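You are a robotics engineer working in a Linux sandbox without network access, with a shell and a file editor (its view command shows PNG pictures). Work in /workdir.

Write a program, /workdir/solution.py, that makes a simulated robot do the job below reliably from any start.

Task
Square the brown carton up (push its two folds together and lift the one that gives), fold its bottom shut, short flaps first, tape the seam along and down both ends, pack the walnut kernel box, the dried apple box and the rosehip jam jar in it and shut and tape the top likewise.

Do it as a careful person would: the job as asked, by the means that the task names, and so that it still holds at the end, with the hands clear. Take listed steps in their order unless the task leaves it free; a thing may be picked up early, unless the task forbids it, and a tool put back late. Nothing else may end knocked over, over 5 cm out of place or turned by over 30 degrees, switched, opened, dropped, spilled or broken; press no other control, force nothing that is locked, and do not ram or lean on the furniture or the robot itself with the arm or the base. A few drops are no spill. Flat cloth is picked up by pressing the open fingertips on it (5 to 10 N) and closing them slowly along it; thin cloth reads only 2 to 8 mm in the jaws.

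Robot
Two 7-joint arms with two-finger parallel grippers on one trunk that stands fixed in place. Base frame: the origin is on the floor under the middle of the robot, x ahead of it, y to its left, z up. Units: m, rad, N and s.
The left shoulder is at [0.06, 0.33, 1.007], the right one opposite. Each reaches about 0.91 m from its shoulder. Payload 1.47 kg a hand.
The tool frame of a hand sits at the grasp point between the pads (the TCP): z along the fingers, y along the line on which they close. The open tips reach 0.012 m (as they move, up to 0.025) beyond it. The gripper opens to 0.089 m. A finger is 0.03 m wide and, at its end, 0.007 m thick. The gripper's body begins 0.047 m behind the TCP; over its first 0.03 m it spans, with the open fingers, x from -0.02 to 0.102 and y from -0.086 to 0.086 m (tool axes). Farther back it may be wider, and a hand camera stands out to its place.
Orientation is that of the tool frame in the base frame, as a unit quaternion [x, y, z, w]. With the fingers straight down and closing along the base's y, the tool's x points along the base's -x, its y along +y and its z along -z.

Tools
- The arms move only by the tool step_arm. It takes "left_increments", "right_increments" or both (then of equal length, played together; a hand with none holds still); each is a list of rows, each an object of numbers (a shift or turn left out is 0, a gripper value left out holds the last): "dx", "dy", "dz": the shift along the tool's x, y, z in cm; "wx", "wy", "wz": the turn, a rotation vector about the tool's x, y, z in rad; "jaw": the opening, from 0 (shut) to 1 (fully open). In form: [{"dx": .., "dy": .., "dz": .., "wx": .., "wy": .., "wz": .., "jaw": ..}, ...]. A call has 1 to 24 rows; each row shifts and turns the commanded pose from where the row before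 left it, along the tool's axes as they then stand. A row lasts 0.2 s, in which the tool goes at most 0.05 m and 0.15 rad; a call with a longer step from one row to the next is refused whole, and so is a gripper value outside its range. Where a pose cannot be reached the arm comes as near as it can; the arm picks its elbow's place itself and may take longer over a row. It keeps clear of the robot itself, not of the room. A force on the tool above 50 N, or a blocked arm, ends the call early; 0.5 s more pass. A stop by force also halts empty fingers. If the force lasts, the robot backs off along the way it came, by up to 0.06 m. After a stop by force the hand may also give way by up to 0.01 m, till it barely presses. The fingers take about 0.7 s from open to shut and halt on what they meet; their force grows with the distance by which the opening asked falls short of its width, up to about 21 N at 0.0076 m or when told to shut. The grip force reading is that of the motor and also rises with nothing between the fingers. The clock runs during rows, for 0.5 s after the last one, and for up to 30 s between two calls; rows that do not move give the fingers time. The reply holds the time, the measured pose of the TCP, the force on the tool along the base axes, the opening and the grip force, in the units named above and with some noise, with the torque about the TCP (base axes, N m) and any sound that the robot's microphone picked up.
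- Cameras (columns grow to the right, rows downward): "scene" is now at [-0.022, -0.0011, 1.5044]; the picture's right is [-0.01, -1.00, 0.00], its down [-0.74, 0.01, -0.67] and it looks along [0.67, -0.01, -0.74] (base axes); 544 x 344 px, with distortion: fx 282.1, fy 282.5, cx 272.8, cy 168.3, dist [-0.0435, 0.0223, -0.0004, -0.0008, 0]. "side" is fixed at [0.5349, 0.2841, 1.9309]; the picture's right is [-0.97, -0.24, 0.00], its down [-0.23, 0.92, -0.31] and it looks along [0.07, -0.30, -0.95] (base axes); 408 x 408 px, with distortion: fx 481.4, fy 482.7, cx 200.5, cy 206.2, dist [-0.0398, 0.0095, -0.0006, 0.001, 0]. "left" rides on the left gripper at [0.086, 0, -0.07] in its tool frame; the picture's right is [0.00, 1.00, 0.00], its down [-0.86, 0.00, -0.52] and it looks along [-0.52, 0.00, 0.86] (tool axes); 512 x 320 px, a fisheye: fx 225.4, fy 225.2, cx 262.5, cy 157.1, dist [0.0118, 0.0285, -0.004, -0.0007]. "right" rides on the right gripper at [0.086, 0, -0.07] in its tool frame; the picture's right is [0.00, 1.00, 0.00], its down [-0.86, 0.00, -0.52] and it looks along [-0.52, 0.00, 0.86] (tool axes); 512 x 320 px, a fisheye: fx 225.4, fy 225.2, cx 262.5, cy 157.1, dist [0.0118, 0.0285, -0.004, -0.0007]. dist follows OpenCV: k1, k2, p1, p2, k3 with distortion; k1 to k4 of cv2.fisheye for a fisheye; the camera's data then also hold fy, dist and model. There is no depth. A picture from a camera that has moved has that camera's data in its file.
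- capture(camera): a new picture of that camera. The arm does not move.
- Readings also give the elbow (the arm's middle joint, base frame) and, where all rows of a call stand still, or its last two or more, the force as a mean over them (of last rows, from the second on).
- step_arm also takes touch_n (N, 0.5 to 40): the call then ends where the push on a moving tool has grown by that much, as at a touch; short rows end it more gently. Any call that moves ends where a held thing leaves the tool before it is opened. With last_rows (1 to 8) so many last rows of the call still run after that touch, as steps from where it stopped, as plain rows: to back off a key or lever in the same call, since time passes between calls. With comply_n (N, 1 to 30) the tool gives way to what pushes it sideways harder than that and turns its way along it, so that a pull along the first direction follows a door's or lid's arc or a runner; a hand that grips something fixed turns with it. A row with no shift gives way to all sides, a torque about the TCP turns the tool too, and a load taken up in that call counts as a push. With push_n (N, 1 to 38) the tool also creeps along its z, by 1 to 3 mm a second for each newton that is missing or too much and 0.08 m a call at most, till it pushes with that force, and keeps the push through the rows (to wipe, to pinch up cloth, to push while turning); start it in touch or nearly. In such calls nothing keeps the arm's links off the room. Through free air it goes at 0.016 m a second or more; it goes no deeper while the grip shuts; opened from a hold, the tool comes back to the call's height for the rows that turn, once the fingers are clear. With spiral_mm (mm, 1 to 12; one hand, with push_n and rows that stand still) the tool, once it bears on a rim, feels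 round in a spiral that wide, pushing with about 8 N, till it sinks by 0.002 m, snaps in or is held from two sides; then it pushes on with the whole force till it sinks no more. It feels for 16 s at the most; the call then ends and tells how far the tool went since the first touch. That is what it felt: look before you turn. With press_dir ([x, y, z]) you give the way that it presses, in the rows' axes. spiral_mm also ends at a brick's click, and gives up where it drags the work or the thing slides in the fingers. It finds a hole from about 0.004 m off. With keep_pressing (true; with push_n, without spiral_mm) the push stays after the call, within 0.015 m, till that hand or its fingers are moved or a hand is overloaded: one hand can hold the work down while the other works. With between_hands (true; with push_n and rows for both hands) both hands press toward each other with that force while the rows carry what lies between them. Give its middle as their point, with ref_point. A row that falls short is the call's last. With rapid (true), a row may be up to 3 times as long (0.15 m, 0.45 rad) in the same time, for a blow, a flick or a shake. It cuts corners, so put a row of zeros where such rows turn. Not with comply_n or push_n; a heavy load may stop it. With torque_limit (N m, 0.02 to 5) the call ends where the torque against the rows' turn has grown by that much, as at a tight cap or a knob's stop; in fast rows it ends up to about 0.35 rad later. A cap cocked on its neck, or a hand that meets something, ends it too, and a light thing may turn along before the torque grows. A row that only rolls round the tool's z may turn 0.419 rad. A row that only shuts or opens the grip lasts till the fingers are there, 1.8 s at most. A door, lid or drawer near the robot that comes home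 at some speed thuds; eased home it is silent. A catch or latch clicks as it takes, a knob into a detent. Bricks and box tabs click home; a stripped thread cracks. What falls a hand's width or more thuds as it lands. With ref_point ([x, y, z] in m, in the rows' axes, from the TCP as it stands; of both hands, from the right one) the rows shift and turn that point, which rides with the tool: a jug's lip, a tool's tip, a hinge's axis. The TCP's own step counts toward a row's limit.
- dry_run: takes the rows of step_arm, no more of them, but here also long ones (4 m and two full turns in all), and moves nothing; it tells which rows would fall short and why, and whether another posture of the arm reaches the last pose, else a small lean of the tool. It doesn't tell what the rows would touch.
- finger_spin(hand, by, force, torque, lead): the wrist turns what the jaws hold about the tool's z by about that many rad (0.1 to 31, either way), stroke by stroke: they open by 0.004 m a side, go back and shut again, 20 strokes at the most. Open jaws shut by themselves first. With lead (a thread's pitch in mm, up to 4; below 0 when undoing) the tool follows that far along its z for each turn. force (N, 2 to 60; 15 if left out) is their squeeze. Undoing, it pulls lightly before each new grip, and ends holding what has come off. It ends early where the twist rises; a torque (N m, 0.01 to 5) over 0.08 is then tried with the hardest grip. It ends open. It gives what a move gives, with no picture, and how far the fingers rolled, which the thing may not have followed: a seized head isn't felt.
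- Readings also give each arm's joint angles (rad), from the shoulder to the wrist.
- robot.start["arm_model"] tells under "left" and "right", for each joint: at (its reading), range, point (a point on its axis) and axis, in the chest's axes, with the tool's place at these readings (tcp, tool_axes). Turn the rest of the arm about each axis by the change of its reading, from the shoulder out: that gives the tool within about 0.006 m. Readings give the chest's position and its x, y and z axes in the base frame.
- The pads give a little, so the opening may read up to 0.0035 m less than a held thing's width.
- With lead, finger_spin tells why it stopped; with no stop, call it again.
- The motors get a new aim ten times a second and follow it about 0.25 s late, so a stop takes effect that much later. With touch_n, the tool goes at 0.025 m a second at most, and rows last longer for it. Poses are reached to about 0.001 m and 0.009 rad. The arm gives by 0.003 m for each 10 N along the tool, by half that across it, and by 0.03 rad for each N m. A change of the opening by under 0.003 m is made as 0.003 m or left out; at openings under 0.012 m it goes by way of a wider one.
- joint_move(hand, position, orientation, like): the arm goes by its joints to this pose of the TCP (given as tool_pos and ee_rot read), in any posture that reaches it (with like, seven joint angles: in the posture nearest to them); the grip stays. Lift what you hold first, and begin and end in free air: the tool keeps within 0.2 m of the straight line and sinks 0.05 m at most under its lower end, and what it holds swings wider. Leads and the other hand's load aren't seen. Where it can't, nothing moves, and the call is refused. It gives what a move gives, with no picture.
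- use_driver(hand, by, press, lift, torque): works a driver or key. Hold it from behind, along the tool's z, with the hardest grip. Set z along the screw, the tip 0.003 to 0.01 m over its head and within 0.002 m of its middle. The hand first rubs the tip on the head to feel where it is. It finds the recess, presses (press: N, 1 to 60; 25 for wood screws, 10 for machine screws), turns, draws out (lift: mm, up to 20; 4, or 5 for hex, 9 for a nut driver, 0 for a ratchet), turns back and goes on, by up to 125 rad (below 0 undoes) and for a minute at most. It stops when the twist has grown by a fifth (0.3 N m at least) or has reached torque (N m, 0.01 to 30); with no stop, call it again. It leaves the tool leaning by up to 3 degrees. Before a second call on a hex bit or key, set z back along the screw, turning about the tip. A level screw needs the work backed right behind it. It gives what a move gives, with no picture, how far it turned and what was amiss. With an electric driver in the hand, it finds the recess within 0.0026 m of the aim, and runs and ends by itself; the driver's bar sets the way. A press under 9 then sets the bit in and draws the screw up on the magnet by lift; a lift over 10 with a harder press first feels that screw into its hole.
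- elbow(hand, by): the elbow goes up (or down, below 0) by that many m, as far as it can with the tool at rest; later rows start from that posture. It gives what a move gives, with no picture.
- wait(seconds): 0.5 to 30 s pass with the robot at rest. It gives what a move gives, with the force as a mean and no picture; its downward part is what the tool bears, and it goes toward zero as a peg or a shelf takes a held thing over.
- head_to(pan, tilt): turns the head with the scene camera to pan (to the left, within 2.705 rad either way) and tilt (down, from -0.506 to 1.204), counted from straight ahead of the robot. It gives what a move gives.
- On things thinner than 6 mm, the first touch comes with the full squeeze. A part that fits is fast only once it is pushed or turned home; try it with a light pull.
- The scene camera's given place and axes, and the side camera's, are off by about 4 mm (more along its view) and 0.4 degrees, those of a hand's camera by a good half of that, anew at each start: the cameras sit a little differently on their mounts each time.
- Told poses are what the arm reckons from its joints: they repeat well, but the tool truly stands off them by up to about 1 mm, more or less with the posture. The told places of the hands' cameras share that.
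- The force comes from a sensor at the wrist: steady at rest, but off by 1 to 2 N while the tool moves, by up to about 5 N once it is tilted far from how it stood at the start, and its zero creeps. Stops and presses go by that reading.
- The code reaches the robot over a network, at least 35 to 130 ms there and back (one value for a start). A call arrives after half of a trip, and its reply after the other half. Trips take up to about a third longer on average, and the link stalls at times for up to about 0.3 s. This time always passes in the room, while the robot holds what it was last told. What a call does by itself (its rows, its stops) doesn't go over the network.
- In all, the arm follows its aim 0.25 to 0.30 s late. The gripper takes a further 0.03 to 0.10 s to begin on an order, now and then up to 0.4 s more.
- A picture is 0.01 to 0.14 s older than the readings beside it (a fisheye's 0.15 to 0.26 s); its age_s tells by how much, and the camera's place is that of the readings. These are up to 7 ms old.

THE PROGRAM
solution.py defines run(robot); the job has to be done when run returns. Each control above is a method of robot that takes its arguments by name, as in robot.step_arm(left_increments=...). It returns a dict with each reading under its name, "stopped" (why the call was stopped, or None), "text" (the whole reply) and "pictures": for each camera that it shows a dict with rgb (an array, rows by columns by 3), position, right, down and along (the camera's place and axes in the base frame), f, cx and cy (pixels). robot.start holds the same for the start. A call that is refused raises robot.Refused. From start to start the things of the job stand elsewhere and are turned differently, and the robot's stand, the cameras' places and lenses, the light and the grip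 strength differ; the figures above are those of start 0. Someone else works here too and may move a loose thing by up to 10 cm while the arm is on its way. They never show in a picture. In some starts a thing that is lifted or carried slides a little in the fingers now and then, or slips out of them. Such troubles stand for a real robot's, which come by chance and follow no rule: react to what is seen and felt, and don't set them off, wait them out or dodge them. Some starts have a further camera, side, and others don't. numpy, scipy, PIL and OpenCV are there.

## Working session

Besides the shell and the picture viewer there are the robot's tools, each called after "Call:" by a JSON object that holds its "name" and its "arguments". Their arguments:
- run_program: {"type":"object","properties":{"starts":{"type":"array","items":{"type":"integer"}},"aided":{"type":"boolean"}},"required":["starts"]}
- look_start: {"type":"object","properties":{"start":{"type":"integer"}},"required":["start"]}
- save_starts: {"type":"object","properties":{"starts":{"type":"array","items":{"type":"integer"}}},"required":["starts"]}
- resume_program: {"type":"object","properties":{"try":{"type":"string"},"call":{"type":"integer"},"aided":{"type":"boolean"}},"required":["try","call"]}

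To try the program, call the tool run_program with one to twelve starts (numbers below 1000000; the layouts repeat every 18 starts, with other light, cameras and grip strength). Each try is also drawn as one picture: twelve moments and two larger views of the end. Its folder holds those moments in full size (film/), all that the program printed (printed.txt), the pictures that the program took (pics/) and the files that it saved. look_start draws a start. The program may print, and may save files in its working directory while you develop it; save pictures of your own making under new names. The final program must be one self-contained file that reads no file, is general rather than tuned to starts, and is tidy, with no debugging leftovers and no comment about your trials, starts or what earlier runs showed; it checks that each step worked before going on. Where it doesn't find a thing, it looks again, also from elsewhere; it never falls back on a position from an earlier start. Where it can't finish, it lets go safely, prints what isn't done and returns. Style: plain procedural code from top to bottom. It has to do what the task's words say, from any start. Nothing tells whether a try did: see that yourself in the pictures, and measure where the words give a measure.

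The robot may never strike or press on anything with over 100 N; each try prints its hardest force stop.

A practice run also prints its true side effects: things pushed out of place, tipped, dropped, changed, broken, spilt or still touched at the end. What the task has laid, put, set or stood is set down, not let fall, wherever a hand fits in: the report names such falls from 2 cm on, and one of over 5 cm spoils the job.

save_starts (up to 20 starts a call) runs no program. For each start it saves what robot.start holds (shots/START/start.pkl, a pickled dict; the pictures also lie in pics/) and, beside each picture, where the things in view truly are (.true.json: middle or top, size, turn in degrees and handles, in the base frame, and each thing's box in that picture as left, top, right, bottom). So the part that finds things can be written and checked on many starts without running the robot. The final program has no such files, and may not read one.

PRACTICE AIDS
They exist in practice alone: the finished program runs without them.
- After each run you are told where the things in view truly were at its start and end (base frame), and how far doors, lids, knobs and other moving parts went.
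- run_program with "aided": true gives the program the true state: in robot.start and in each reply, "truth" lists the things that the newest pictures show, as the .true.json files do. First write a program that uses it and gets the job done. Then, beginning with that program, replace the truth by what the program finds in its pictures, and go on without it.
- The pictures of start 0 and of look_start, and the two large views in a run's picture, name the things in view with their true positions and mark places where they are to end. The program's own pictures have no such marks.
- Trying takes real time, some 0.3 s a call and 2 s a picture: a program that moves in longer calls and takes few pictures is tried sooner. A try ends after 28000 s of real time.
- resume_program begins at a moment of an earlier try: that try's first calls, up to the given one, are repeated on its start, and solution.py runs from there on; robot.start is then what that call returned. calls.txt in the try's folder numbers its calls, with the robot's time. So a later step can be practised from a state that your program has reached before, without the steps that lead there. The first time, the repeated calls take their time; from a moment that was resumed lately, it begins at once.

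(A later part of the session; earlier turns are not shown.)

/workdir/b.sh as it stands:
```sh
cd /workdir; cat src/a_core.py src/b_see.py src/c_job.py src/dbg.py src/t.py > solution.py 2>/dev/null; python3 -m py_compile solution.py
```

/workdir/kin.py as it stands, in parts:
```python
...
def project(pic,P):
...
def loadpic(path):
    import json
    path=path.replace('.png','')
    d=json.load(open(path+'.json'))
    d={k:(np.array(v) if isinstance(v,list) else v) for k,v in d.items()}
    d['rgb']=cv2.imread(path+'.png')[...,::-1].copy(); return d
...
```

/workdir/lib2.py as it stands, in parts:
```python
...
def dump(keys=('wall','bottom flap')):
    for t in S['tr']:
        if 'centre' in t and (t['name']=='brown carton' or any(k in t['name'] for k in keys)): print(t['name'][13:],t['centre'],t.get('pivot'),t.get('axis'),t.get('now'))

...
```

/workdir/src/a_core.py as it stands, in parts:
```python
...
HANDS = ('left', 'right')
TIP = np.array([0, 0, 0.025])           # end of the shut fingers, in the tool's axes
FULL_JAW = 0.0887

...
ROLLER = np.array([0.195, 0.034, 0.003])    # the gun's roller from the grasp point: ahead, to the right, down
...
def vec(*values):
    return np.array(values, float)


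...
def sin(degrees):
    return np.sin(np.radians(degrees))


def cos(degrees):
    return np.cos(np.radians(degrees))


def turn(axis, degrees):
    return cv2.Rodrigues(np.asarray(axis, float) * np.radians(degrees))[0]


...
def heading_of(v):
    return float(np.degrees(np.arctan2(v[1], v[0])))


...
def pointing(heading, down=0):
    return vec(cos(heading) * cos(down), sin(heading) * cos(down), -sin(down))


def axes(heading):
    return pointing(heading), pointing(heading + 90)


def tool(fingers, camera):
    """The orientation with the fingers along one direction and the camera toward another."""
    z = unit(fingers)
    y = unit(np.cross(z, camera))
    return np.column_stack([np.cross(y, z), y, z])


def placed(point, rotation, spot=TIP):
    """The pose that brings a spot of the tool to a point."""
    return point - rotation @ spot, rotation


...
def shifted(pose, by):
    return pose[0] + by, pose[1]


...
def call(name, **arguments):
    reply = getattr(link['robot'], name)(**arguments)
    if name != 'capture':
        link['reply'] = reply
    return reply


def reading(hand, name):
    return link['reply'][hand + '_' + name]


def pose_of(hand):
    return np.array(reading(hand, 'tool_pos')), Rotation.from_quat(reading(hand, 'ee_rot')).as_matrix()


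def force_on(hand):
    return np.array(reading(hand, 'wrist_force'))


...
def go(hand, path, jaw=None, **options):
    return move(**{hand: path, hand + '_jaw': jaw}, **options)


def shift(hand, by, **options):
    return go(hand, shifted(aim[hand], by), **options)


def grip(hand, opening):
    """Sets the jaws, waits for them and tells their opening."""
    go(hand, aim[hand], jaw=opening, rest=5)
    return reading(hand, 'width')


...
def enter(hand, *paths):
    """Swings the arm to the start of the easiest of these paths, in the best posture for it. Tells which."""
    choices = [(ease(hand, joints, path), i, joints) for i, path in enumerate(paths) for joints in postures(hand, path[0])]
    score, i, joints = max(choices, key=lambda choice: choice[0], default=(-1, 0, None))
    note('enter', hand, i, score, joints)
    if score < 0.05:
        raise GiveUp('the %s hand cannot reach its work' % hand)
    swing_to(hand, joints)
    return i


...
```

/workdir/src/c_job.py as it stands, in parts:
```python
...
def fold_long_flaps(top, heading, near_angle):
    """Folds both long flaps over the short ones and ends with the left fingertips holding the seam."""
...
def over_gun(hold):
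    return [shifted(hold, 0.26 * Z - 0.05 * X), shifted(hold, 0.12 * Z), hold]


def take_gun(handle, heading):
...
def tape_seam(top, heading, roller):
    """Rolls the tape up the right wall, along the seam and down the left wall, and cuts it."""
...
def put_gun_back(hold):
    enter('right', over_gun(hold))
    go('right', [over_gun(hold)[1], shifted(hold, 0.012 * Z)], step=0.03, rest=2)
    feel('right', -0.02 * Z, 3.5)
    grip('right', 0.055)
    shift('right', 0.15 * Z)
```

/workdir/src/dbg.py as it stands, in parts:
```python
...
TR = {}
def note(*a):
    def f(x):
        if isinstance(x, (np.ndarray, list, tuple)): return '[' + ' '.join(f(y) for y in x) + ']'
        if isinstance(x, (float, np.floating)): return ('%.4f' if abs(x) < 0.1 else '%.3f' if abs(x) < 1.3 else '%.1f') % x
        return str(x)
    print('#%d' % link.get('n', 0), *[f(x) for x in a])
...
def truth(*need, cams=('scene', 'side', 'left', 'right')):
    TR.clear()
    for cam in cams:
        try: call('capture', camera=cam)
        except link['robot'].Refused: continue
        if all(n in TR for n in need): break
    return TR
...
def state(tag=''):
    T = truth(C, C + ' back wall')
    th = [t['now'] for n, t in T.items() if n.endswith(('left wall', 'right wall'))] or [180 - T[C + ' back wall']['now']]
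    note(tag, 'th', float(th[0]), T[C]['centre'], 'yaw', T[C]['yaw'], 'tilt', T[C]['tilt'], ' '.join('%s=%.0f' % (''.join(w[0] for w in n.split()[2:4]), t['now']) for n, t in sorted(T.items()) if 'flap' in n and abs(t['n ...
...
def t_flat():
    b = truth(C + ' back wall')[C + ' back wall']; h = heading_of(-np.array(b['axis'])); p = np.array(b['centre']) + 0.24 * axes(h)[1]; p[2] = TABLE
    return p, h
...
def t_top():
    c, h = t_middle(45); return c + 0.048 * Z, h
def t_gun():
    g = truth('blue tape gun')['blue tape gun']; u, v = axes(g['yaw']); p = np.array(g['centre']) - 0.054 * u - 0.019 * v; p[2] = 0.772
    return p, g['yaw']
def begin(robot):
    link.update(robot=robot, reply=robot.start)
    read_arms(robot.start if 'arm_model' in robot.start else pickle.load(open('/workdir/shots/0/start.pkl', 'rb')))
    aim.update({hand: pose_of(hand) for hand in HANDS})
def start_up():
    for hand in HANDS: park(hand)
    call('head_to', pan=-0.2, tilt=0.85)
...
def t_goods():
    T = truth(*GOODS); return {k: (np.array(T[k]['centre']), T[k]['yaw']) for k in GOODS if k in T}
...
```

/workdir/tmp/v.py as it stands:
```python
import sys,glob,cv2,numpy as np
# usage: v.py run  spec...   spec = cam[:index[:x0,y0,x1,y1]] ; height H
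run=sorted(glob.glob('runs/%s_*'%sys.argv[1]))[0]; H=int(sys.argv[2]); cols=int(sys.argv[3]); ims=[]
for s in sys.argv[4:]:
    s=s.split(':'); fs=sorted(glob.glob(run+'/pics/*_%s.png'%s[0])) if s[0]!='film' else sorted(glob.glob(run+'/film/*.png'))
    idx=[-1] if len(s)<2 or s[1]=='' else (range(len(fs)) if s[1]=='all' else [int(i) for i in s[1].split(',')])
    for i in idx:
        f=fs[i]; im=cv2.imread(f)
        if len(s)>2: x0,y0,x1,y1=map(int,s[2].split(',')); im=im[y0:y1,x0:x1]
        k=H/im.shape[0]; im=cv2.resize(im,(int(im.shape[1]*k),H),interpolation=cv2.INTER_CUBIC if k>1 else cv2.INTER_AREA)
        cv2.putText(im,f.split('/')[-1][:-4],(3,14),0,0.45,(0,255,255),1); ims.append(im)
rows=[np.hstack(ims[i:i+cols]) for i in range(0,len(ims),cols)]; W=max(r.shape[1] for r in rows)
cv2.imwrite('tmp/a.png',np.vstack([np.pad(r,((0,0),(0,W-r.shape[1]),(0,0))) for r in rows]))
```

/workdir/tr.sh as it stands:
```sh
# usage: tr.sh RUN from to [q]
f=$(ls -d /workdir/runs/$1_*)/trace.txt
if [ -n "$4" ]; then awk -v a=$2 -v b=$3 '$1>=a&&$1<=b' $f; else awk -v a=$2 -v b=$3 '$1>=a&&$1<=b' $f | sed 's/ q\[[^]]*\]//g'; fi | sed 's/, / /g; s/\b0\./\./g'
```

Call:
{"name": "resume_program", "arguments": {"try": "044_start8", "call": 58, "aided": true}}

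```text
start 8: the program crashed; ended at 156 s after 35 calls; force stops 0; side effects: parcel back bottom is still touched; parcel front bottom is still touched; picture: runs/047_start8/film.png
truly, at the start (base frame, m): brown carton middle [0.632, -0.267, 0.742], turned -62.0 degrees; walnut kernel box middle [0.71, 0.066, 0.769], turned 35.0 degrees; brown carton inside top [0.594, -0.286, 0.813], turned -62.0 degrees; dried apple box middle [0.765, -0.012, 0.767], turned 40.0 degrees; rosehip jam jar middle [0.658, 0.142, 0.781], turned 45.0 degrees; brown carton left bottom flap middle [0.547, -0.277, 0.748], turned to 0.0 degrees (shut 90.0, open 0.0); brown carton front bottom flap middle [0.557, -0.306, 0.742], turned to 0.0 degrees (shut 90.0, open 0.0); brown carton back bottom flap middle [0.622, -0.43, 0.751], turned to 0.0 degrees (shut 90.0, open 0.0); brown carton left wall middle [0.618, -0.24, 0.748], turned to 2.0 degrees (shut 90.0, open 0.0); brown carton back wall middle [0.697, -0.391, 0.751], turned to 178.0 degrees (shut 90.0, open 0.0); brown carton left top flap middle [0.688, -0.203, 0.748], turned to 0.0 degrees (shut 90.0, open 0.0); brown carton front top flap middle [0.706, -0.228, 0.742], turned to 0.0 degrees (shut 90.0, open 0.0); brown carton back top flap middle [0.771, -0.352, 0.751], turned to 0.0 degrees (shut 90.0, open 0.0); blue tape gun middle [0.731, -0.63, 0.769], turned 18.0 degrees
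truly, at the end (base frame, m): brown carton middle [0.561, -0.257, 0.859], turned -45.0 degrees; walnut kernel box middle [0.71, 0.066, 0.769], turned 35.0 degrees; brown carton inside top [0.612, -0.206, 0.901], turned -45.0 degrees; dried apple box middle [0.765, -0.012, 0.767], turned 40.0 degrees; rosehip jam jar middle [0.658, 0.142, 0.781], turned 45.0 degrees; brown carton left bottom flap middle [0.567, -0.162, 0.903], turned to 90.0 degrees (shut 90.0, open 0.0); brown carton left wall middle [0.542, -0.135, 0.859], turned to 87.8 degrees (shut 90.0, open 0.0); brown carton front bottom flap middle [0.587, -0.231, 0.907], turned to 90.3 degrees (shut 90.0, open 0.0); brown carton back bottom flap middle [0.641, -0.184, 0.907], turned to 90.3 degrees (shut 90.0, open 0.0); brown carton back wall middle [0.667, -0.159, 0.859], turned to 92.2 degrees (shut 90.0, open 0.0); brown carton left top flap middle [0.542, -0.135, 0.779], turned to 0.0 degrees (shut 90.0, open 0.0); brown carton right bottom flap middle [0.662, -0.254, 0.903], turned to 90.0 degrees (shut 90.0, open 0.0); brown carton front top flap middle [0.561, -0.257, 0.775], turned to -0.4 degrees (shut 90.0, open 0.0); brown carton back top flap middle [0.665, -0.16, 0.775], turned to 3.4 degrees (shut 90.0, open 0.0); brown carton right wall middle [0.686, -0.28, 0.859], turned to 87.8 degrees (shut 90.0, open 0.0); brown carton right top flap middle [0.686, -0.28, 0.779], turned to -0.0 degrees (shut 90.0, open 0.0)
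truly, parts that move: brown carton left bottom flap turns from 90 (shut) to 0 (open) degrees: 0 at the start, 0 to 102.9 on the way, 90 at the end; brown carton front bottom flap turns from 90 (shut) to 0 (open) degrees: 0 at the start, -1.5 to 90.3 on the way, 90.3 at the end; brown carton back bottom flap turns from 90 (shut) to 0 (open) degrees: 0 at the start, -1.6 to 90.3 on the way, 90.3 at the end; brown carton left wall turns from 90 (shut) to 0 (open) degrees: 2 at the start, 2 to 88 on the way, 87.8 at the end; brown carton back wall turns from 90 (shut) to 0 (open) degrees: 178 at the start, 92 to 178 on the way, 92.2 at the end; brown carton left top flap turns from 90 (shut) to 0 (open) degrees: 0 at the start, 0 to 0 on the way, 0 at the end; brown carton front top flap turns from 90 (shut) to 0 (open) degrees: 0 at the start, -0.6 to 0.7 on the way, -0.4 at the end; brown carton back top flap turns from 90 (shut) to 0 (open) degrees: 0 at the start, 0 to 3.4 on the way, 3.4 at the end
#1  th 86.2 [0.554 -0.246 0.859] yaw -40.0 tilt 90 
#1 top [0.604 -0.194 0.907] 50.0
#1 enter left 0 0.204 [-0.188 0.465 1.227 2.5 0.324 -1.171 -0.570]
#6 enter right 0 0.334 [-0.287 0.728 0.586 0.768 -0.197 1.7 -0.724]
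#13  th 87.1 [0.566 -0.256 0.859] yaw -42.0 tilt 90 lb=52 rb=50
#13 top [0.617 -0.205 0.907] 48.0
#31  th 87.8 [0.561 -0.256 0.859] yaw -45.0 tilt 90 bb=90 bt=3 fb=90 lb=90 rb=90
#31 top [0.614 -0.208 0.907] 45.0
Traceback (most recent call last):
  File "solution.py", line 720, in run
    try: f(robot)
         ~^^^^^^^
  File "solution.py", line 738, in run
    hold = take_gun(*t_gun()); note('gun')
                     ~~~~~^^
  File "solution.py", line 705, in t_gun
    g = truth('blue tape gun')['blue tape gun']; u, v = axes(g['yaw']); p = np.array(g['centre']) - 0.054 * u - 0.019 * v; p[2] = 0.772
        ~~~~~~~~~~~~~~~~~~~~~~^^^^^^^^^^^^^^^^^
KeyError: 'blue tape gun'
```

```bash
cd /workdir && sh tr.sh 047 9 31 | cut -c1-150; python3 tmp/v.py 047 320 3 film:7,8,9,10,11 left:-1
```

```text
9 t119 fold_short_flaps:532 | [.486 -.096 .953] F[-1.3 1.4 -3.5] w0.0000 | [.702 -.281 .976] F[-.2 .2 .0] w0.0000
10 t122 fold_short_flaps:533 | [.553 -.152 .918] F[-1.6 1.8 1.2] w0.0000 | [.638 -.227 .921] F[-.2 -.1 2.1] w0.0000
11 t124 fold_short_flaps:534 | [.532 -.134 .953] F[-1.4 1.5 -3.5] w0.0000 | [.655 -.241 .972] F[.1 .0 .0] w0.0000
12 t125 fold_short_flaps:535 | [.47 -.083 .983] F[-1.1 1.3 -3.6] w0.0000 | [.655 -.24 1.012] F[-.1 .0 .1] w0.0000
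14 t127 fold_long_flaps:541 | [.457 -.158 .963] F[-1.6 1.4 -3.5] w0.0400 | [.636 -.183 .982] F[-.3 .2 .0] w0.0888
15 t128 fold_long_flaps:542 | [.457 -.157 .963] F[-1.3 1.3 -3.9] w0.0400 | [.636 -.183 .92] F[.0 .5 4.5] w0.0896
16 t130 fold_long_flaps:543 | [.498 -.194 .963] F[-1.4 .8 -3.4] w0.0400 | [.636 -.183 .919] F[-.2 .3 4.2] w0.0896
17 t132 fold_long_flaps:544 | [.498 -.194 .963] F[-2.6 -.2 -3.8] w0.0036 | [.636 -.183 .919] F[.2 .6 4.1] w0.0892
18 t136 fold_long_flaps:546 | [.531 -.157 .934] F[-1.6 1.6 -1.0] w0.0036 | [.636 -.184 .919] F[.0 -.1 3.5] w0.0892
19 t137 fold_long_flaps:547 | [.531 -.157 .934] F[-1.7 1.9 -.6] w0.0036 | [.636 -.183 1.002] F[-.7 .4 .2] w0.0888
20 t139 fold_long_flaps:548 | [.531 -.157 .934] F[-1.6 1.4 -1.1] w0.0036 | [.705 -.148 .978] F[.0 .2 .0] w0.0000
21 t142 fold_long_flaps:549 | [.529 -.159 .934] F[-3.0 -1.6 -2.0] w0.0036 | [.651 -.208 .938] F[-.1 2.0 4.5] w0.0000
22 t143 fold_long_flaps:550 | [.529 -.159 .934] F[-3.0 -1.1 -1.9] w0.0036 | [.651 -.208 .936] F[.0 1.9 4.4] w0.0000
23 t144 fold_long_flaps:551 | [.518 -.17 .952] F[-4.0 -.2 -2.3] w0.0036 | [.651 -.208 .936] F[.9 1.8 3.7] w0.0000
24 t146 fold_long_flaps:552 | [.52 -.169 .952] F[-1.2 1.4 -3.7] w0.0220 | [.651 -.208 .935] F[-.8 .8 3.9] w0.0000
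25 t148 fold_long_flaps:553 | [.529 -.17 .976] F[-1.0 1.2 -3.3] w0.0220 | [.65 -.209 .935] F[-.9 .6 3.3] w0.0000
26 t150 fold_long_flaps:554 | [.528 -.171 .977] F[-1.0 1.7 -3.4] w0.0220 | [.65 -.209 .935] F[-1.0 .5 3.7] w0.0000
27 t152 fold_long_flaps:555 | [.552 -.149 .929] F[-3.5 1.0 4.6] w0.0220 | [.65 -.208 .934] F[.3 1.0 2.5] w0.0000
28 t153 fold_long_flaps:556 | [.552 -.149 .929] F[-4.7 1.8 8.4] w0.0220 | [.65 -.208 .933] F[.8 .5 2.4] w0.0000
29 t154 fold_long_flaps:558 | [.553 -.148 .929] F[-4.0 2.6 8.8] w0.0220 | [.65 -.208 1.012] F[-.5 .2 -.6] w0.0000
30 t156 fold_long_flaps:559 | [.553 -.148 .929] F[-3.2 2.7 8.0] w0.0220 | [.6 -.309 1.092] F[-.2 -.1 .1] w0.0000
```

View /workdir/tmp/a.png

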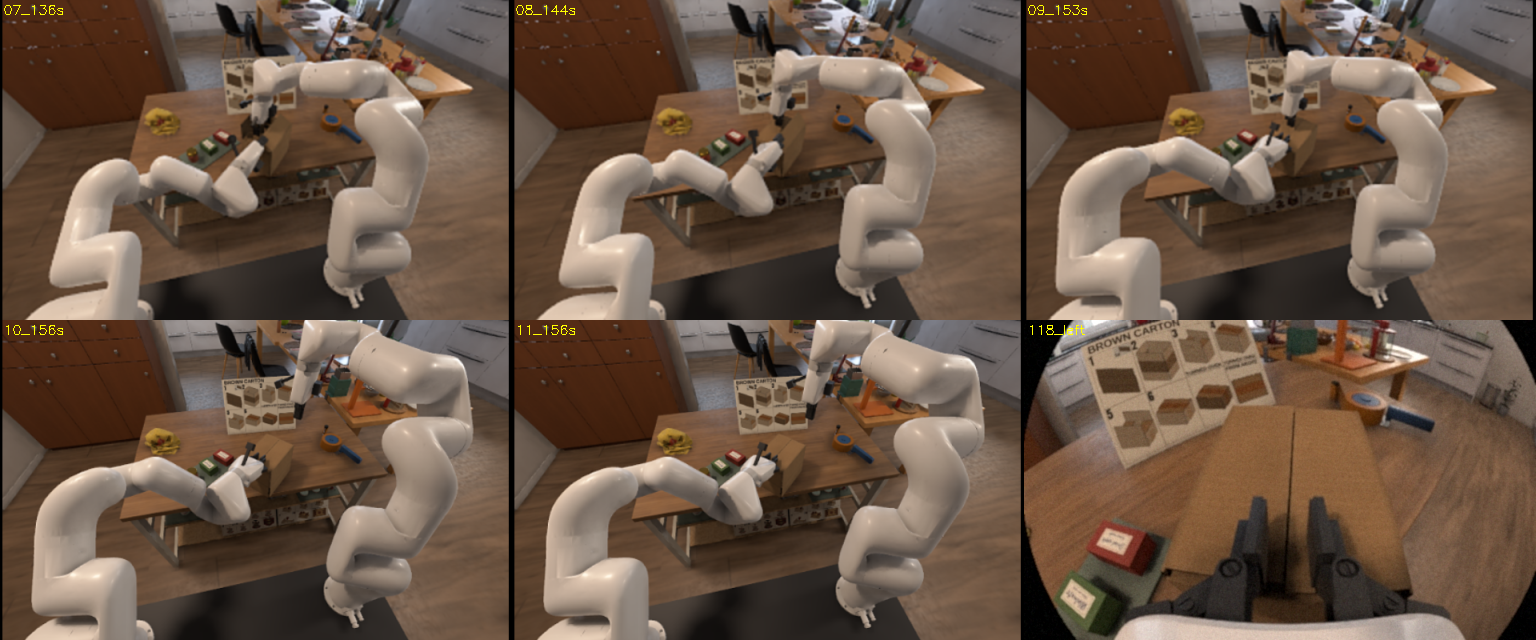

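```bash
cd /workdir && cat > src/t.py <<'E'
@guarded
def run(robot):
    top, h = t_top(); note('top', top, h)
    fold_long_flaps(top, h, 0)
    top, h = t_top(); note('top', top, h)
    hold = take_gun(vec(0.686, -0.665, 0.772), 18); note('gun')
    robot.capture(camera='right')
    tape_seam(top, h, ROLLER); state('taped')
    put_gun_back(hold)
E
sh b.sh; sed -n 69,72p runs/047_start8/calls.txt
```

```text
69 124.1 s step_arm
70 125.4 s step_arm
71 125.5 s capture
72 126.9 s step_arm
```

Call:
{"name": "resume_program", "arguments": {"try": "047_start8", "call": 70, "aided": true}}

```text
start 8: the program ran to its end; ended at 209 s after 52 calls; force stops 0; side effects: parcel back bottom is still touched; parcel front bottom is still touched; parcel gun is still touched; picture: runs/048_start8/film.png
truly, at the start (base frame, m): brown carton middle [0.632, -0.267, 0.742], turned -62.0 degrees; walnut kernel box middle [0.71, 0.066, 0.769], turned 35.0 degrees; brown carton inside top [0.594, -0.286, 0.813], turned -62.0 degrees; dried apple box middle [0.765, -0.012, 0.767], turned 40.0 degrees; rosehip jam jar middle [0.658, 0.142, 0.781], turned 45.0 degrees; brown carton left bottom flap middle [0.547, -0.277, 0.748], turned to 0.0 degrees (shut 90.0, open 0.0); brown carton front bottom flap middle [0.557, -0.306, 0.742], turned to 0.0 degrees (shut 90.0, open 0.0); brown carton back bottom flap middle [0.622, -0.43, 0.751], turned to 0.0 degrees (shut 90.0, open 0.0); brown carton left wall middle [0.618, -0.24, 0.748], turned to 2.0 degrees (shut 90.0, open 0.0); brown carton back wall middle [0.697, -0.391, 0.751], turned to 178.0 degrees (shut 90.0, open 0.0); brown carton left top flap middle [0.688, -0.203, 0.748], turned to 0.0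 degrees (shut 90.0, open 0.0); brown carton front top flap middle [0.706, -0.228, 0.742], turned to 0.0 degrees (shut 90.0, open 0.0); brown carton back top flap middle [0.771, -0.352, 0.751], turned to 0.0 degrees (shut 90.0, open 0.0); blue tape gun middle [0.731, -0.63, 0.769], turned 18.0 degrees
truly, at the end (base frame, m): brown carton middle [0.557, -0.259, 0.859], turned -47.0 degrees; walnut kernel box middle [0.71, 0.066, 0.769], turned 35.0 degrees; brown carton inside top [0.609, -0.211, 0.901], turned -47.0 degrees; dried apple box middle [0.765, -0.012, 0.767], turned 40.0 degrees; rosehip jam jar middle [0.658, 0.142, 0.781], turned 45.0 degrees; brown carton left bottom flap middle [0.565, -0.164, 0.903], turned to 90.0 degrees (shut 90.0, open 0.0); brown carton left wall middle [0.542, -0.137, 0.859], turned to 88.4 degrees (shut 90.0, open 0.0); blue tape gun middle [0.731, -0.29, 1.031], turned 56.0 degrees; brown carton front bottom flap middle [0.583, -0.235, 0.907], turned to 90.3 degrees (shut 90.0, open 0.0); brown carton back bottom flap middle [0.639, -0.189, 0.907], turned to 90.3 degrees (shut 90.0, open 0.0); brown carton back wall middle [0.665, -0.165, 0.859], turned to 91.6 degrees (shut 90.0, open 0.0); brown carton left top flap middle [0.542, -0.137, 0.779], turned to 0.0 degrees (shut 90.0, open 0.0); brown carton right bottom flap middle [0.656, -0.26, 0.903], turned to 90.0 degrees (shut 90.0, open 0.0); brown carton front top flap middle [0.557, -0.259, 0.775], turned to 1.7 degrees (shut 90.0, open 0.0); brown carton back top flap middle [0.664, -0.165, 0.775], turned to 1.3 degrees (shut 90.0, open 0.0); brown carton right wall middle [0.68, -0.287, 0.859], turned to 88.4 degrees (shut 90.0, open 0.0)
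truly, parts that move: brown carton left bottom flap turns from 90 (shut) to 0 (open) degrees: 0 at the start, 0 to 102.9 on the way, 90 at the end; brown carton front bottom flap turns from 90 (shut) to 0 (open) degrees: 0 at the start, -1.5 to 90.3 on the way, 90.3 at the end; brown carton back bottom flap turns from 90 (shut) to 0 (open) degrees: 0 at the start, -1.4 to 90.3 on the way, 90.3 at the end; brown carton left wall turns from 90 (shut) to 0 (open) degrees: 2 at the start, 2 to 88.4 on the way, 88.4 at the end; brown carton back wall turns from 90 (shut) to 0 (open) degrees: 178 at the start, 91.6 to 178 on the way, 91.6 at the end; brown carton left top flap turns from 90 (shut) to 0 (open) degrees: 0 at the start, 0 to 0 on the way, 0 at the end; brown carton front top flap turns from 90 (shut) to 0 (open) degrees: 0 at the start, -0.6 to 2.1 on the way, 1.7 at the end; brown carton back top flap turns from 90 (shut) to 0 (open) degrees: 0 at the start, 0 to 3.6 on the way, 1.3 at the end
#1  th 87.1 [0.566 -0.256 0.859] yaw -42.0 tilt 90 lb=52 rb=50
#1 top [0.617 -0.205 0.907] 48.0
#19  th 87.8 [0.563 -0.257 0.859] yaw -44.0 tilt 90 bb=90 bt=4 fb=90 lb=90 rb=90
#19 top [0.615 -0.208 0.907] 46.0
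#19 enter right 0 0.614 [-0.954 0.683 0.654 1.053 -0.256 1.4 -0.729]
#24 gun
#24 enter right 0 0.198 [-0.978 0.959 1.4 1.140 0.255 0.771 2.1]
#33 bear [-0.102 -0.0620 0 122 4.5] [3.7 -1.6 0.0000] 0.0220
#34 bear [-0.102 -0.0620 0 122 4.5] [4.1 -1.6 0.0000] 0.0220
#35 bear [-0.102 -0.0400 0 122 4.5] [3.8 -0.700 -0.400] 0.0220
#36 bear [-0.102 -0.0400 0 122 4.5] [4.2 -1.4 0.200] 0.0220
#37 bear [-0.102 -0.0150 0 122 4.5] [4.0 -0.1000 -0.1000] 0.0220
#38 bear [-0.102 -0.0150 0 122 4.5] [4.3 -0.300 -0.300] 0.0220
#39 bear [-0.102 -0.0150 0 122 4.5] [4.6 -1.100 0.400] 0.0220
#40 corner 0 [0.600 0.500 3.0] 0.0220
#41 corner 20 [0.600 0.0000 3.4] 0.0220
#42 corner 45 [1.300 -0.700 2.1] 0.0220
#43 corner 70 [0.500 -0.300 1.9] 0.0220
#44 corner 90 [0.400 0.100 2.0] 0.0220
#45 bear [-0.0800 0.0020 90 95 9] [1.200 0.700 3.0] 0.0220
#46 bear [-0.0800 0.0020 90 95 9] [1.4 1.4 5.0] 0.0220
#47 bear [-0.0800 0.0020 90 95 9] [2.3 1.6 5.6] 0.0220
#48 bear [-0.0800 0.0020 90 95 9] [2.9 2.6 4.7] 0.0220
#49 bear [-0.0800 0.0020 90 95 9] [2.1 1.9 0.700] 0.0220
#50 bear [-0.0800 0.0020 90 95 9] [1.8 1.5 1.200] 0.0220
#50 GIVEUP the roller does not bear on the carton
#51 end th 88.4 [0.557 -0.259 0.859] yaw -47.0 tilt 90 bb=90 fb=90 ft=2 lb=90 rb=90
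```

```bash
cd /workdir && sh tr.sh 048 31 50 | cut -d'|' -f1,3 | cut -c1-110; ls runs/048*/pics | tr '\n' ' '; python3 tmp/v.py 048 400 2 film:9,11 right:-1; python3 -c "
import cv2
a=cv2.imread('runs/048_start8/film.png'); b=a[600:]; t=cv2.imread('tmp/a.png'); import numpy as np
cv2.imwrite('tmp/a.png',np.vstack([t[:,:1280],b[:,:t.shape[1]]]))"
```

```text
31 t176 tape_seam:616 | [.804 -.394 .992] F[.6 .4 -4.7] w0.0220
32 t178 tape_seam:617 | [.804 -.394 .993] F[.6 .3 -4.7] w0.0220
33 t180 tape_seam:619/bear:605 | [.787 -.378 .996] F[4.3 -1.3 -4.7] w0.0220
34 t181 tape_seam:619/bear:605 | [.786 -.378 .996] F[4.7 -1.3 -4.7] w0.0220
35 t183 tape_seam:619/bear:605 | [.786 -.378 1.018] F[4.4 -.4 -5.1] w0.0220
36 t185 tape_seam:619/bear:605 | [.786 -.377 1.018] F[4.8 -1.1 -4.5] w0.0220
37 t187 tape_seam:619/bear:605 | [.785 -.375 1.043] F[4.6 .2 -4.8] w0.0220
38 t188 tape_seam:619/bear:605 | [.784 -.375 1.044] F[4.9 .0 -5.0] w0.0220
39 t190 tape_seam:619/bear:605 | [.783 -.375 1.044] F[5.2 -.8 -4.3] w0.0220
40 t192 tape_seam:621 | [.782 -.372 1.06] F[1.2 .8 -1.7] w0.0220
41 t194 tape_seam:621 | [.772 -.362 1.073] F[1.2 .3 -1.3] w0.0220
42 t196 tape_seam:621 | [.758 -.35 1.086] F[1.9 -.4 -2.6] w0.0220
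43 t198 tape_seam:621 | [.744 -.336 1.096] F[1.1 .0 -2.8] w0.0220
44 t200 tape_seam:621 | [.732 -.324 1.102] F[1.0 .4 -2.7] w0.0220
45 t202 tape_seam:624/bear:605 | [.706 -.299 1.106] F[1.8 1.0 -1.7] w0.0220
46 t204 tape_seam:624/bear:605 | [.706 -.299 1.102] F[2.0 1.7 .3] w0.0220
47 t205 tape_seam:624/bear:605 | [.706 -.298 1.1] F[2.9 1.9 .9] w0.0220
48 t206 tape_seam:624/bear:605 | [.707 -.298 1.098] F[3.5 2.9 .0] w0.0220
49 t208 tape_seam:624/bear:605 | [.706 -.298 1.092] F[2.7 2.2 -4.0] w0.0220
50 t209 tape_seam:624/bear:605 | [.706 -.299 1.09] F[2.4 1.8 -3.5] w0.0220
096_scene.json 096_scene.png 117_scene.json 117_scene.png 124_right.json 124_right.png 155_scene.json 155_scene.png 
```

View /workdir/tmp/a.png

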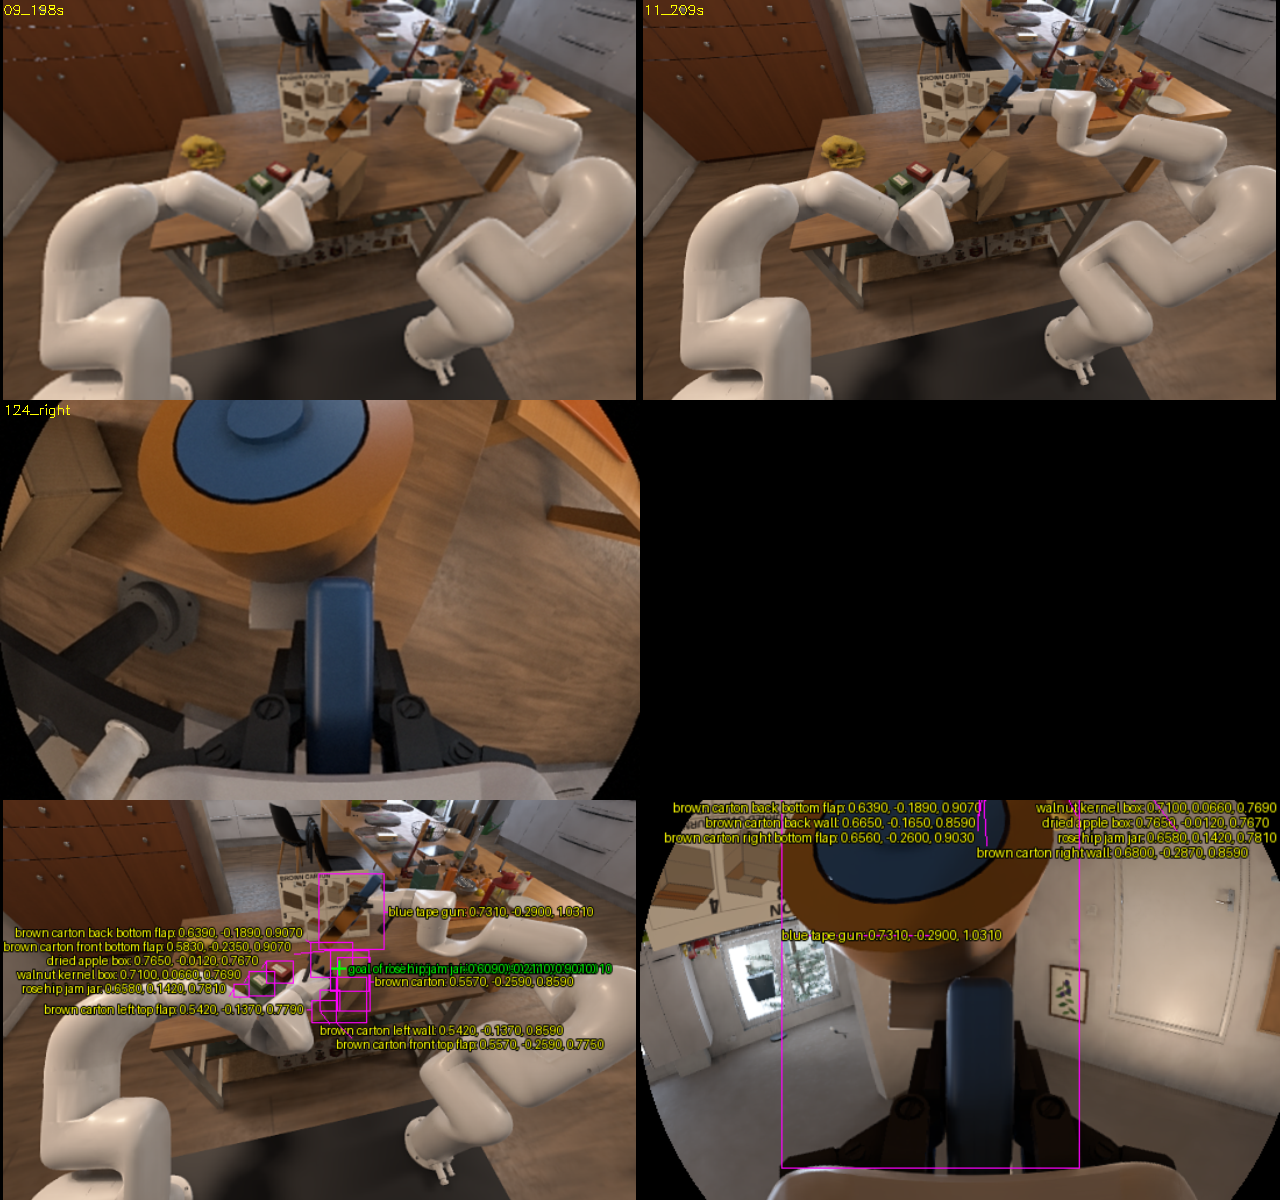

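```bash
cd /workdir && cat > tmp/g1.py <<'E'
import sys; sys.path.insert(0,'/workdir')
from kin import *
pic=loadpic('runs/048_start8/pics/124_right')
# camera in tool frame
def Ry(d): return Rot.from_euler('y',d,degrees=True).as_matrix()
cam=dict(pic); cam.update(position=np.array([0.086,0,-0.07]),right=np.array([0,1.,0]),down=np.array([-0.856,0,-0.517]),along=np.array([-0.517,0,0.856]))
im=cv2.resize(pic['rgb'][...,::-1],None,fx=2,fy=2,interpolation=cv2.INTER_CUBIC)
for tilt,col in ((12,(0,255,0)),(0,(0,0,255)),(6,(255,255,0))):
    a=np.linspace(0,6.28,60)
    for r in (0.054,0.038):
        P=np.c_[0.092+r*np.cos(a),-0.026+r*np.sin(a),-0.022+0*a]@Ry(tilt)
        for u in project(cam,P): cv2.circle(im,(int(2*u[0]),int(2*u[1])),1,col,-1)
cv2.imwrite('tmp/a.png',im)
E
python3 tmp/g1.py; grep -h "right_grip_force" runs/048*/printed.txt | head -1; python3 -c "
import pickle
for n in range(18):
    s=pickle.load(open('/workdir/shots/%d/start.pkl'%n,'rb')); print(n,[k for k in s.keys() if 'grip' in k.lower()], s['text'][:0], end='; ')
print(s.keys())"; sh tr.sh 048 19 30 q| cut -d'|' -f1,3 | cut -c1-150
```

```text
0 ['left_grip_force', 'right_grip_force'] ; 1 ['left_grip_force', 'right_grip_force'] ; 2 ['left_grip_force', 'right_grip_force'] ; 3 ['left_grip_force', 'right_grip_force'] ; 4 ['left_grip_force', 'right_grip_force'] ; 5 ['left_grip_force', 'right_grip_force'] ; 6 ['left_grip_force', 'right_grip_force'] ; 7 ['left_grip_force', 'right_grip_force'] ; 8 ['left_grip_force', 'right_grip_force'] ; 9 ['left_grip_force', 'right_grip_force'] ; 10 ['left_grip_force', 'right_grip_force'] ; 11 ['left_grip_force', 'right_grip_force'] ; 12 ['left_grip_force', 'right_grip_force'] ; 13 ['left_grip_force', 'right_grip_force'] ; 14 ['left_grip_force', 'right_grip_force'] ; 15 ['left_grip_force',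 'right_grip_force'] ; 16 ['left_grip_force', 'right_grip_force'] ; 17 ['left_grip_force', 'right_grip_force'] ; dict_keys(['stopped', 'text', 'time_s', 'left_tool_pos', 'left_ee_rot', 'left_wrist_force', 'left_wrist_torque', 'left_width', 'left_grip_force', 'left_joint angles', 'left_elbow', 'right_tool_pos', 'right_ee_rot', 'right_wrist_force', 'right_wrist_torque', 'right_width', 'right_grip_force', 'right_joint angles', 'right_elbow', 'chest position', 'chest axes', 'head pan, tilt', 'pictures', 'arm_model'])
20 t157 take_gun:570 | [.635 -.665 1.032] F[-.1 -.1 .0] w0.0000 q[-.9 .7 .6 1.0 -.2 1.4 -.7]
21 t159 take_gun:571 | [.686 -.665 .852] F[-.2 .2 -.3] w0.0552 q[-.8 .9 .5 1.1 -.3 1.0 -.7]
22 t160 take_gun:572 | [.686 -.665 .772] F[-.3 .2 -.2] w0.0552 q[-.8 1.0 .5 1.2 -.3 .9 -.7]
23 t162 take_gun:573 | [.686 -.665 .772] F[.4 .3 .0] w0.0220 q[-.8 1.0 .5 1.2 -.3 .9 -.7]
24 t165 take_gun:575 | [.636 -.664 1.032] F[-.2 .3 -3.5] w0.0220 q[-.9 .7 .6 1.1 -.2 1.4 -.7]
25 t167 tape_seam:614 | [.694 -.594 1.039] F[-.4 .0 -4.2] w0.0220 q[-.9 .7 .7 1.1 -.1 1.3 -.2]
26 t168 tape_seam:614 | [.74 -.526 1.061] F[.1 .1 -4.3] w0.0220 q[-.9 .8 .8 1.1 .0 1.1 .4]
27 t170 tape_seam:614 | [.772 -.466 1.099] F[.3 .2 -4.4] w0.0220 q[-.9 .8 1.0 1.1 .2 1.0 .9]
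28 t171 tape_seam:614 | [.793 -.419 1.149] F[.6 .1 -4.7] w0.0220 q[-.9 .9 1.1 1.1 .3 .9 1.5]
29 t172 tape_seam:614 | [.799 -.402 1.179] F[.7 .1 -4.4] w0.0220 q[-.9 .9 1.2 1.1 .3 .8 1.8]
30 t174 tape_seam:614 | [.8 -.391 1.213] F[.1 -.2 -4.4] w0.0220 q[-1.0 .9 1.3 1.1 .3 .8 2.1]
```

View /workdir/tmp/a.png

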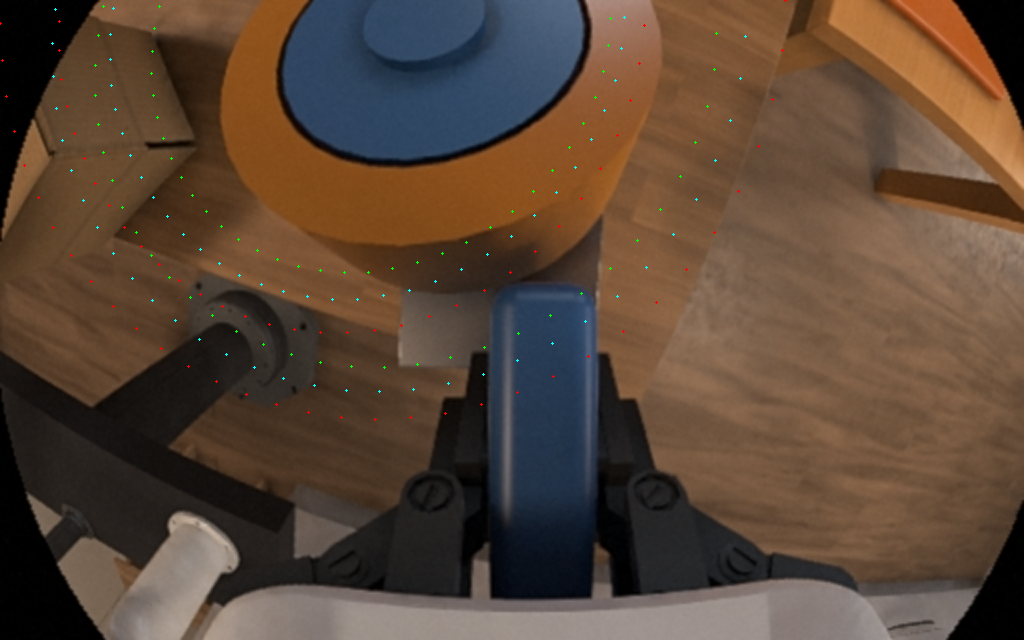

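```bash
cd /workdir && cat > src/t.py <<'E'
def run(robot):
    begin(robot)
    first = True
    for tilt, ahead, dz in ((12, 0, 0), (12, 0.014, 0), (4, 0.014, 0), (4, 0, 0), (12, 0.014, -0.003), (12, 0.014, 0.005), (25, 0.012, 0.001), (12, 0.022, 0)):
        handle, h = (vec(0.686, -0.665, 0.772), 18) if first else t_gun()
        hold = handle + ahead * pointing(h) + dz * Z, tool(-Z, pointing(h)) @ turn(Y, tilt)
        if first: enter('right', over_gun(hold)); first = False
        try:
            go('right', shifted(hold, 0.06 * Z), jaw=0.04); go('right', hold, step=0.02)
        except GiveUp as e: note(e); continue
        w = grip('right', 0); g = reading('right', 'grip_force')
        shift('right', 0.05 * Z, step=0.01, rest=3)
        a = truth('blue tape gun', cams=('right', 'side', 'scene'))['blue tape gun']; call('wait', seconds=3)
        b = truth('blue tape gun', cams=('right', 'side', 'scene'))['blue tape gun']
        note(tilt, ahead, dz, 'w', w, g, 'tilt', a['tilt'], b['tilt'], b['centre'], reading('right', 'wrist_torque'), force_on('right'))
        shift('right', -0.05 * Z, step=0.01, rest=2); grip('right', 0.04); shift('right', 0.06 * Z)
E
sh b.sh; sed -n 88,91p runs/048_start8/calls.txt
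```

```text
88 155.5 s step_arm
89 155.6 s capture
90 157.0 s joint_move
91 158.8 s step_arm
```

Call:
{"name": "resume_program", "arguments": {"try": "048_start8", "call": 89, "aided": true}}

```text
start 8: the program crashed; ended at 276 s after 81 calls; force stops 0; side effects: parcel back bottom is still touched; parcel front bottom is still touched; parcel gun is still touched; picture: runs/049_start8/film.png
truly, at the start (base frame, m): brown carton middle [0.632, -0.267, 0.742], turned -62.0 degrees; walnut kernel box middle [0.71, 0.066, 0.769], turned 35.0 degrees; brown carton inside top [0.594, -0.286, 0.813], turned -62.0 degrees; dried apple box middle [0.765, -0.012, 0.767], turned 40.0 degrees; rosehip jam jar middle [0.658, 0.142, 0.781], turned 45.0 degrees; brown carton left bottom flap middle [0.547, -0.277, 0.748], turned to 0.0 degrees (shut 90.0, open 0.0); brown carton front bottom flap middle [0.557, -0.306, 0.742], turned to 0.0 degrees (shut 90.0, open 0.0); brown carton back bottom flap middle [0.622, -0.43, 0.751], turned to 0.0 degrees (shut 90.0, open 0.0); brown carton left wall middle [0.618, -0.24, 0.748], turned to 2.0 degrees (shut 90.0, open 0.0); brown carton back wall middle [0.697, -0.391, 0.751], turned to 178.0 degrees (shut 90.0, open 0.0); brown carton left top flap middle [0.688, -0.203, 0.748], turned to 0.0 degrees (shut 90.0, open 0.0); brown carton front top flap middle [0.706, -0.228, 0.742], turned to 0.0 degrees (shut 90.0, open 0.0); brown carton back top flap middle [0.771, -0.352, 0.751], turned to 0.0 degrees (shut 90.0, open 0.0); blue tape gun middle [0.731, -0.63, 0.769], turned 18.0 degrees
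truly, at the end (base frame, m): brown carton middle [0.564, -0.257, 0.859], turned -44.0 degrees; walnut kernel box middle [0.71, 0.066, 0.769], turned 35.0 degrees; brown carton inside top [0.614, -0.205, 0.901], turned -44.0 degrees; dried apple box middle [0.765, -0.012, 0.767], turned 40.0 degrees; rosehip jam jar middle [0.658, 0.142, 0.781], turned 45.0 degrees; brown carton left bottom flap middle [0.568, -0.162, 0.903], turned to 89.6 degrees (shut 90.0, open 0.0); blue tape gun middle [0.741, -0.639, 0.769], turned 18.0 degrees; brown carton left wall middle [0.543, -0.136, 0.859], turned to 87.8 degrees (shut 90.0, open 0.0); brown carton front bottom flap middle [0.589, -0.231, 0.909], turned to 86.9 degrees (shut 90.0, open 0.0); brown carton back bottom flap middle [0.643, -0.183, 0.909], turned to 86.9 degrees (shut 90.0, open 0.0); brown carton back wall middle [0.668, -0.158, 0.859], turned to 92.2 degrees (shut 90.0, open 0.0); brown carton left top flap middle [0.543, -0.136, 0.779], turned to 0.0 degrees (shut 90.0, open 0.0); brown carton right bottom flap middle [0.664, -0.253, 0.903], turned to 89.6 degrees (shut 90.0, open 0.0); brown carton front top flap middle [0.564, -0.257, 0.775], turned to -0.3 degrees (shut 90.0, open 0.0); brown carton back top flap middle [0.666, -0.159, 0.775], turned to 3.3 degrees (shut 90.0, open 0.0); brown carton right wall middle [0.689, -0.278, 0.859], turned to 87.8 degrees (shut 90.0, open 0.0)
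truly, parts that move: brown carton left bottom flap turns from 90 (shut) to 0 (open) degrees: 0 at the start, 0 to 90 on the way, 89.6 at the end; brown carton front bottom flap turns from 90 (shut) to 0 (open) degrees: 0 at the start, -1.5 to 90.3 on the way, 86.9 at the end; brown carton back bottom flap turns from 90 (shut) to 0 (open) degrees: 0 at the start, -1.4 to 90.3 on the way, 86.9 at the end; brown carton left wall turns from 90 (shut) to 0 (open) degrees: 2 at the start, 2 to 88 on the way, 87.8 at the end; brown carton back wall turns from 90 (shut) to 0 (open) degrees: 178 at the start, 92 to 178 on the way, 92.2 at the end; brown carton left top flap turns from 90 (shut) to 0 (open) degrees: 0 at the start, 0 to 0 on the way, 0 at the end; brown carton front top flap turns from 90 (shut) to 0 (open) degrees: 0 at the start, -0.5 to 2.1 on the way, -0.3 at the end; brown carton back top flap turns from 90 (shut) to 0 (open) degrees: 0 at the start, 0 to 3.6 on the way, 3.3 at the end
#0 enter right 0 0.612 [-0.953 0.684 0.653 1.051 -0.256 1.4 -0.729]
#8 12 0 0 w 0.0220 27.8 tilt 16 16 [0.735 -0.631 0.808] [-0.160 -0.0500 0.0100] [-0.300 0.300 -2.4]
#19 12 0.0140 0 w 0.0220 27.8 tilt 0 0 [0.731 -0.633 0.819] [-0.180 0.190 0.0000] [-0.200 0.100 -4.3]
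#30 4 0.0140 0 w 0.0220 28.0 tilt 0 0 [0.732 -0.634 0.818] [-0.180 0.180 0.0100] [-0.400 0.100 -4.1]
#41 4 0 0 w 0.0220 27.8 tilt 16 16 [0.736 -0.634 0.808] [-0.150 -0.0600 0.0200] [-0.500 0.100 -2.5]
#52 12 0.0140 -0.0030 w 0.0220 27.8 tilt 0 0 [0.734 -0.636 0.817] [-0.160 0.190 0.0100] [-0.300 0.0000 -4.2]
#63 12 0.0140 0.0050 w 0.0220 27.6 tilt 3 6 [0.734 -0.637 0.815] [-0.150 0.140 0.0100] [-0.600 0.0000 -4.3]
#74 25 0.0120 0.0010 w 0.0220 28.1 tilt 1 2 [0.734 -0.638 0.818] [-0.180 0.180 0.0100] [-0.300 0.100 -4.4]
#81 !!  step_arm stopped in row 2 (right hand): the held thing left the tool; the commanded pose is now the measured one F [-3.0 1.000 2.0] [0.0000 0.0000 2.0]
Traceback (most recent call last):
  File "solution.py", line 741, in run
    w = grip('right', 0); g = reading('right', 'grip_force')
  File "solution.py", line 279, in grip
    go(hand, aim[hand], jaw=opening, rest=5)
    ~~^^^^^^^^^^^^^^^^^^^^^^^^^^^^^^^^^^^^^^
  File "solution.py", line 270, in go
    return move(**{hand: path, hand + '_jaw': jaw}, **options)
  File "solution.py", line 260, in move
    raise GiveUp('the arms were stopped: ' + reply['stopped'])
<run_path>.GiveUp: the arms were stopped: stopped in row 2 (right hand): the held thing left the tool; the commanded pose is now the measured one
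```

```bash
cd /workdir && grep -h -o -i "grip[_a-z ]*[:=] *[0-9.]*\| g[ =]*[0-9][0-9]\.[0-9]" runs/0[0-3]*/printed.txt | sort | uniq -c | sort -k1 -n -r | head -12; ls runs | tr '\n' ' '; head -c 900 runs/002*/printed.txt
```

```text
      1 grip_force: 0.1
      1 grip_force: 0.0
002_start0 003_start0 004_start0 005_start0 006_start0 007_start0 008_start0 009_start0 010_start0 011_start0 012_start0 013_start0 014_start0 015_start0 016_start0 017_start0 018_start0 019_start0 020_start0 021_start0 022_start0 023_start0 024_start0 025_start0 026_start0 027_start0 028_start0 029_start0 030_start0 031_start0 032_start0 033_start0 034_start0 035_start0 036_start0 037_start0 038_start0 039_start0 040_start0 041_start10 041_start12 041_start2 041_start5 042_start8 043_start8 044_start8 045_start8 046_start8 047_start8 048_start8 049_start8 ['Refused', 'start']
right at [ 0.6205 -0.5004  0.8997] err [ 0.0005 -0.0004 -0.0003] F [0.5, 0.1, 0.0] t 2.8
time_s: 2.8
left_tool_pos: [0.4621, 0.6539, 1.0031]
left_ee_rot: [0.0, 1.0, 0.001, 0.001]
left_wrist_force: [0.0, -0.3, -0.2]
left_wrist_torque: [0.05, 0.01, -0.01]
left_width: 0.0887
left_grip_force: 0.0
left_joint angles: [-0.44, 0.138, -0.257, 1.773, 0.037, 1.232, 2.436]
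left_elbow: [0.1358, 0.3808, 1.29]
right_tool_pos: [0.6205, -0.5004, 0.8997]
right_ee_rot: [-0.002, 1.0, 0.002, -0.001]
right_wrist_force: [0.5, 0.1, 0.0]
right_wrist_torque: [-0.01, 0.07, 0.0]
right_width: 0.0887
right_grip_force: 0.1
right_joint angles: [1.944, -0.942, -1.813, 1.578, -0.925, 1.372, -2.909]
right_elbow: [0.1972, -0.5389, 1.1688]
right joints allow a turn about the tool's z of: [6.283, -0.175]
chest position: [-0.0001, 0.0002, 1.0071]
chest axes: [[1.0, 0.0, 0.0], [0.0, 1.0, -0.0001], [0.0, 0.
```

```bash
cd /workdir && cat >> src/dbg.py <<'E'
DATA = []
def snap(tag, *cams):
    T, pics = {}, {}
    for cam in cams:
        r = call('capture', camera=cam); pics[cam] = r['pictures'][cam]; T.update({t['name']: t for t in r.get('truth', [])})
    DATA.append(dict(tag=tag, pics=pics, truth=T, poses={h: pose_of(h) for h in HANDS}, widths={h: reading(h, 'width') for h in HANDS})); pickle.dump(DATA, open('data.pkl', 'wb'))
    TR.update(T); return T
E
cat >> src/a_core.py <<'E'


def viewpoint(point, heading, height=0.33, lean=15):
    """The pose from which the hand's camera has a clear view of a point from this far."""
    rotation = tool(pointing(heading, 90 - lean), pointing(heading))
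    return placed(point - height * pointing(heading, 105 - lean), rotation, CAMERA)
E
sed -i 's/^FULL_JAW = 0.0887/CAMERA = np.array([0.086, 0, -0.07])     # the hand camera, in the tool'"'"'s axes\nFULL_JAW = 0.0887/' src/a_core.py
cat > src/t.py <<'E'
@guarded
def run(robot):
    start_up()
    snap('parked', 'scene')
    fold, h = t_flat(); goods = t_goods(); handle, gh = t_gun()
    v = viewpoint(fold - 0.17 * axes(h)[1], 0); enter('right', [v]); snap('flat', 'right')
    c = np.mean([g[0] for g in goods.values()], axis=0); v = viewpoint(c, heading_of(c - vec(0.06, 0.33, 0)), 0.33, 25); enter('left', [v]); snap('goods', 'left')
    v = viewpoint(handle + 0.05 * pointing(gh), gh, 0.28); enter('right', [v]); snap('gun', 'right')
    hold = handle - 0.025 * pointing(gh), tool(-Z, pointing(gh)) @ turn(Y, 12)
    go('right', shifted(hold, 0.07 * Z), jaw=0.04, rest=2); snap('gun near', 'right'); go('right', hold, step=0.02, rest=3)
    t0 = np.array(reading('right', 'wrist_torque')); f0 = force_on('right')
    w = grip('right', 0); g = reading('right', 'grip_force'); out = []
    for k in range(3):
        shift('right', 0.012 * Z, step=0.004, rest=3)
        out.append((np.array(reading('right', 'wrist_torque')) - t0) @ pointing(gh + 90))
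    note('GUN', handle[:2], gh, 'grip', g, 'torque', out, (force_on('right') - f0)[2])
    shift('right', -0.036 * Z, step=0.006, rest=2); grip('right', 0.04); shift('right', 0.1 * Z)
E
sed -i "s/    note('enter', hand, i, score, joints)/    if score < 0.19: note('enter', hand, i, score, joints)/" src/a_core.py
sh b.sh
```

```text
(no output)
```

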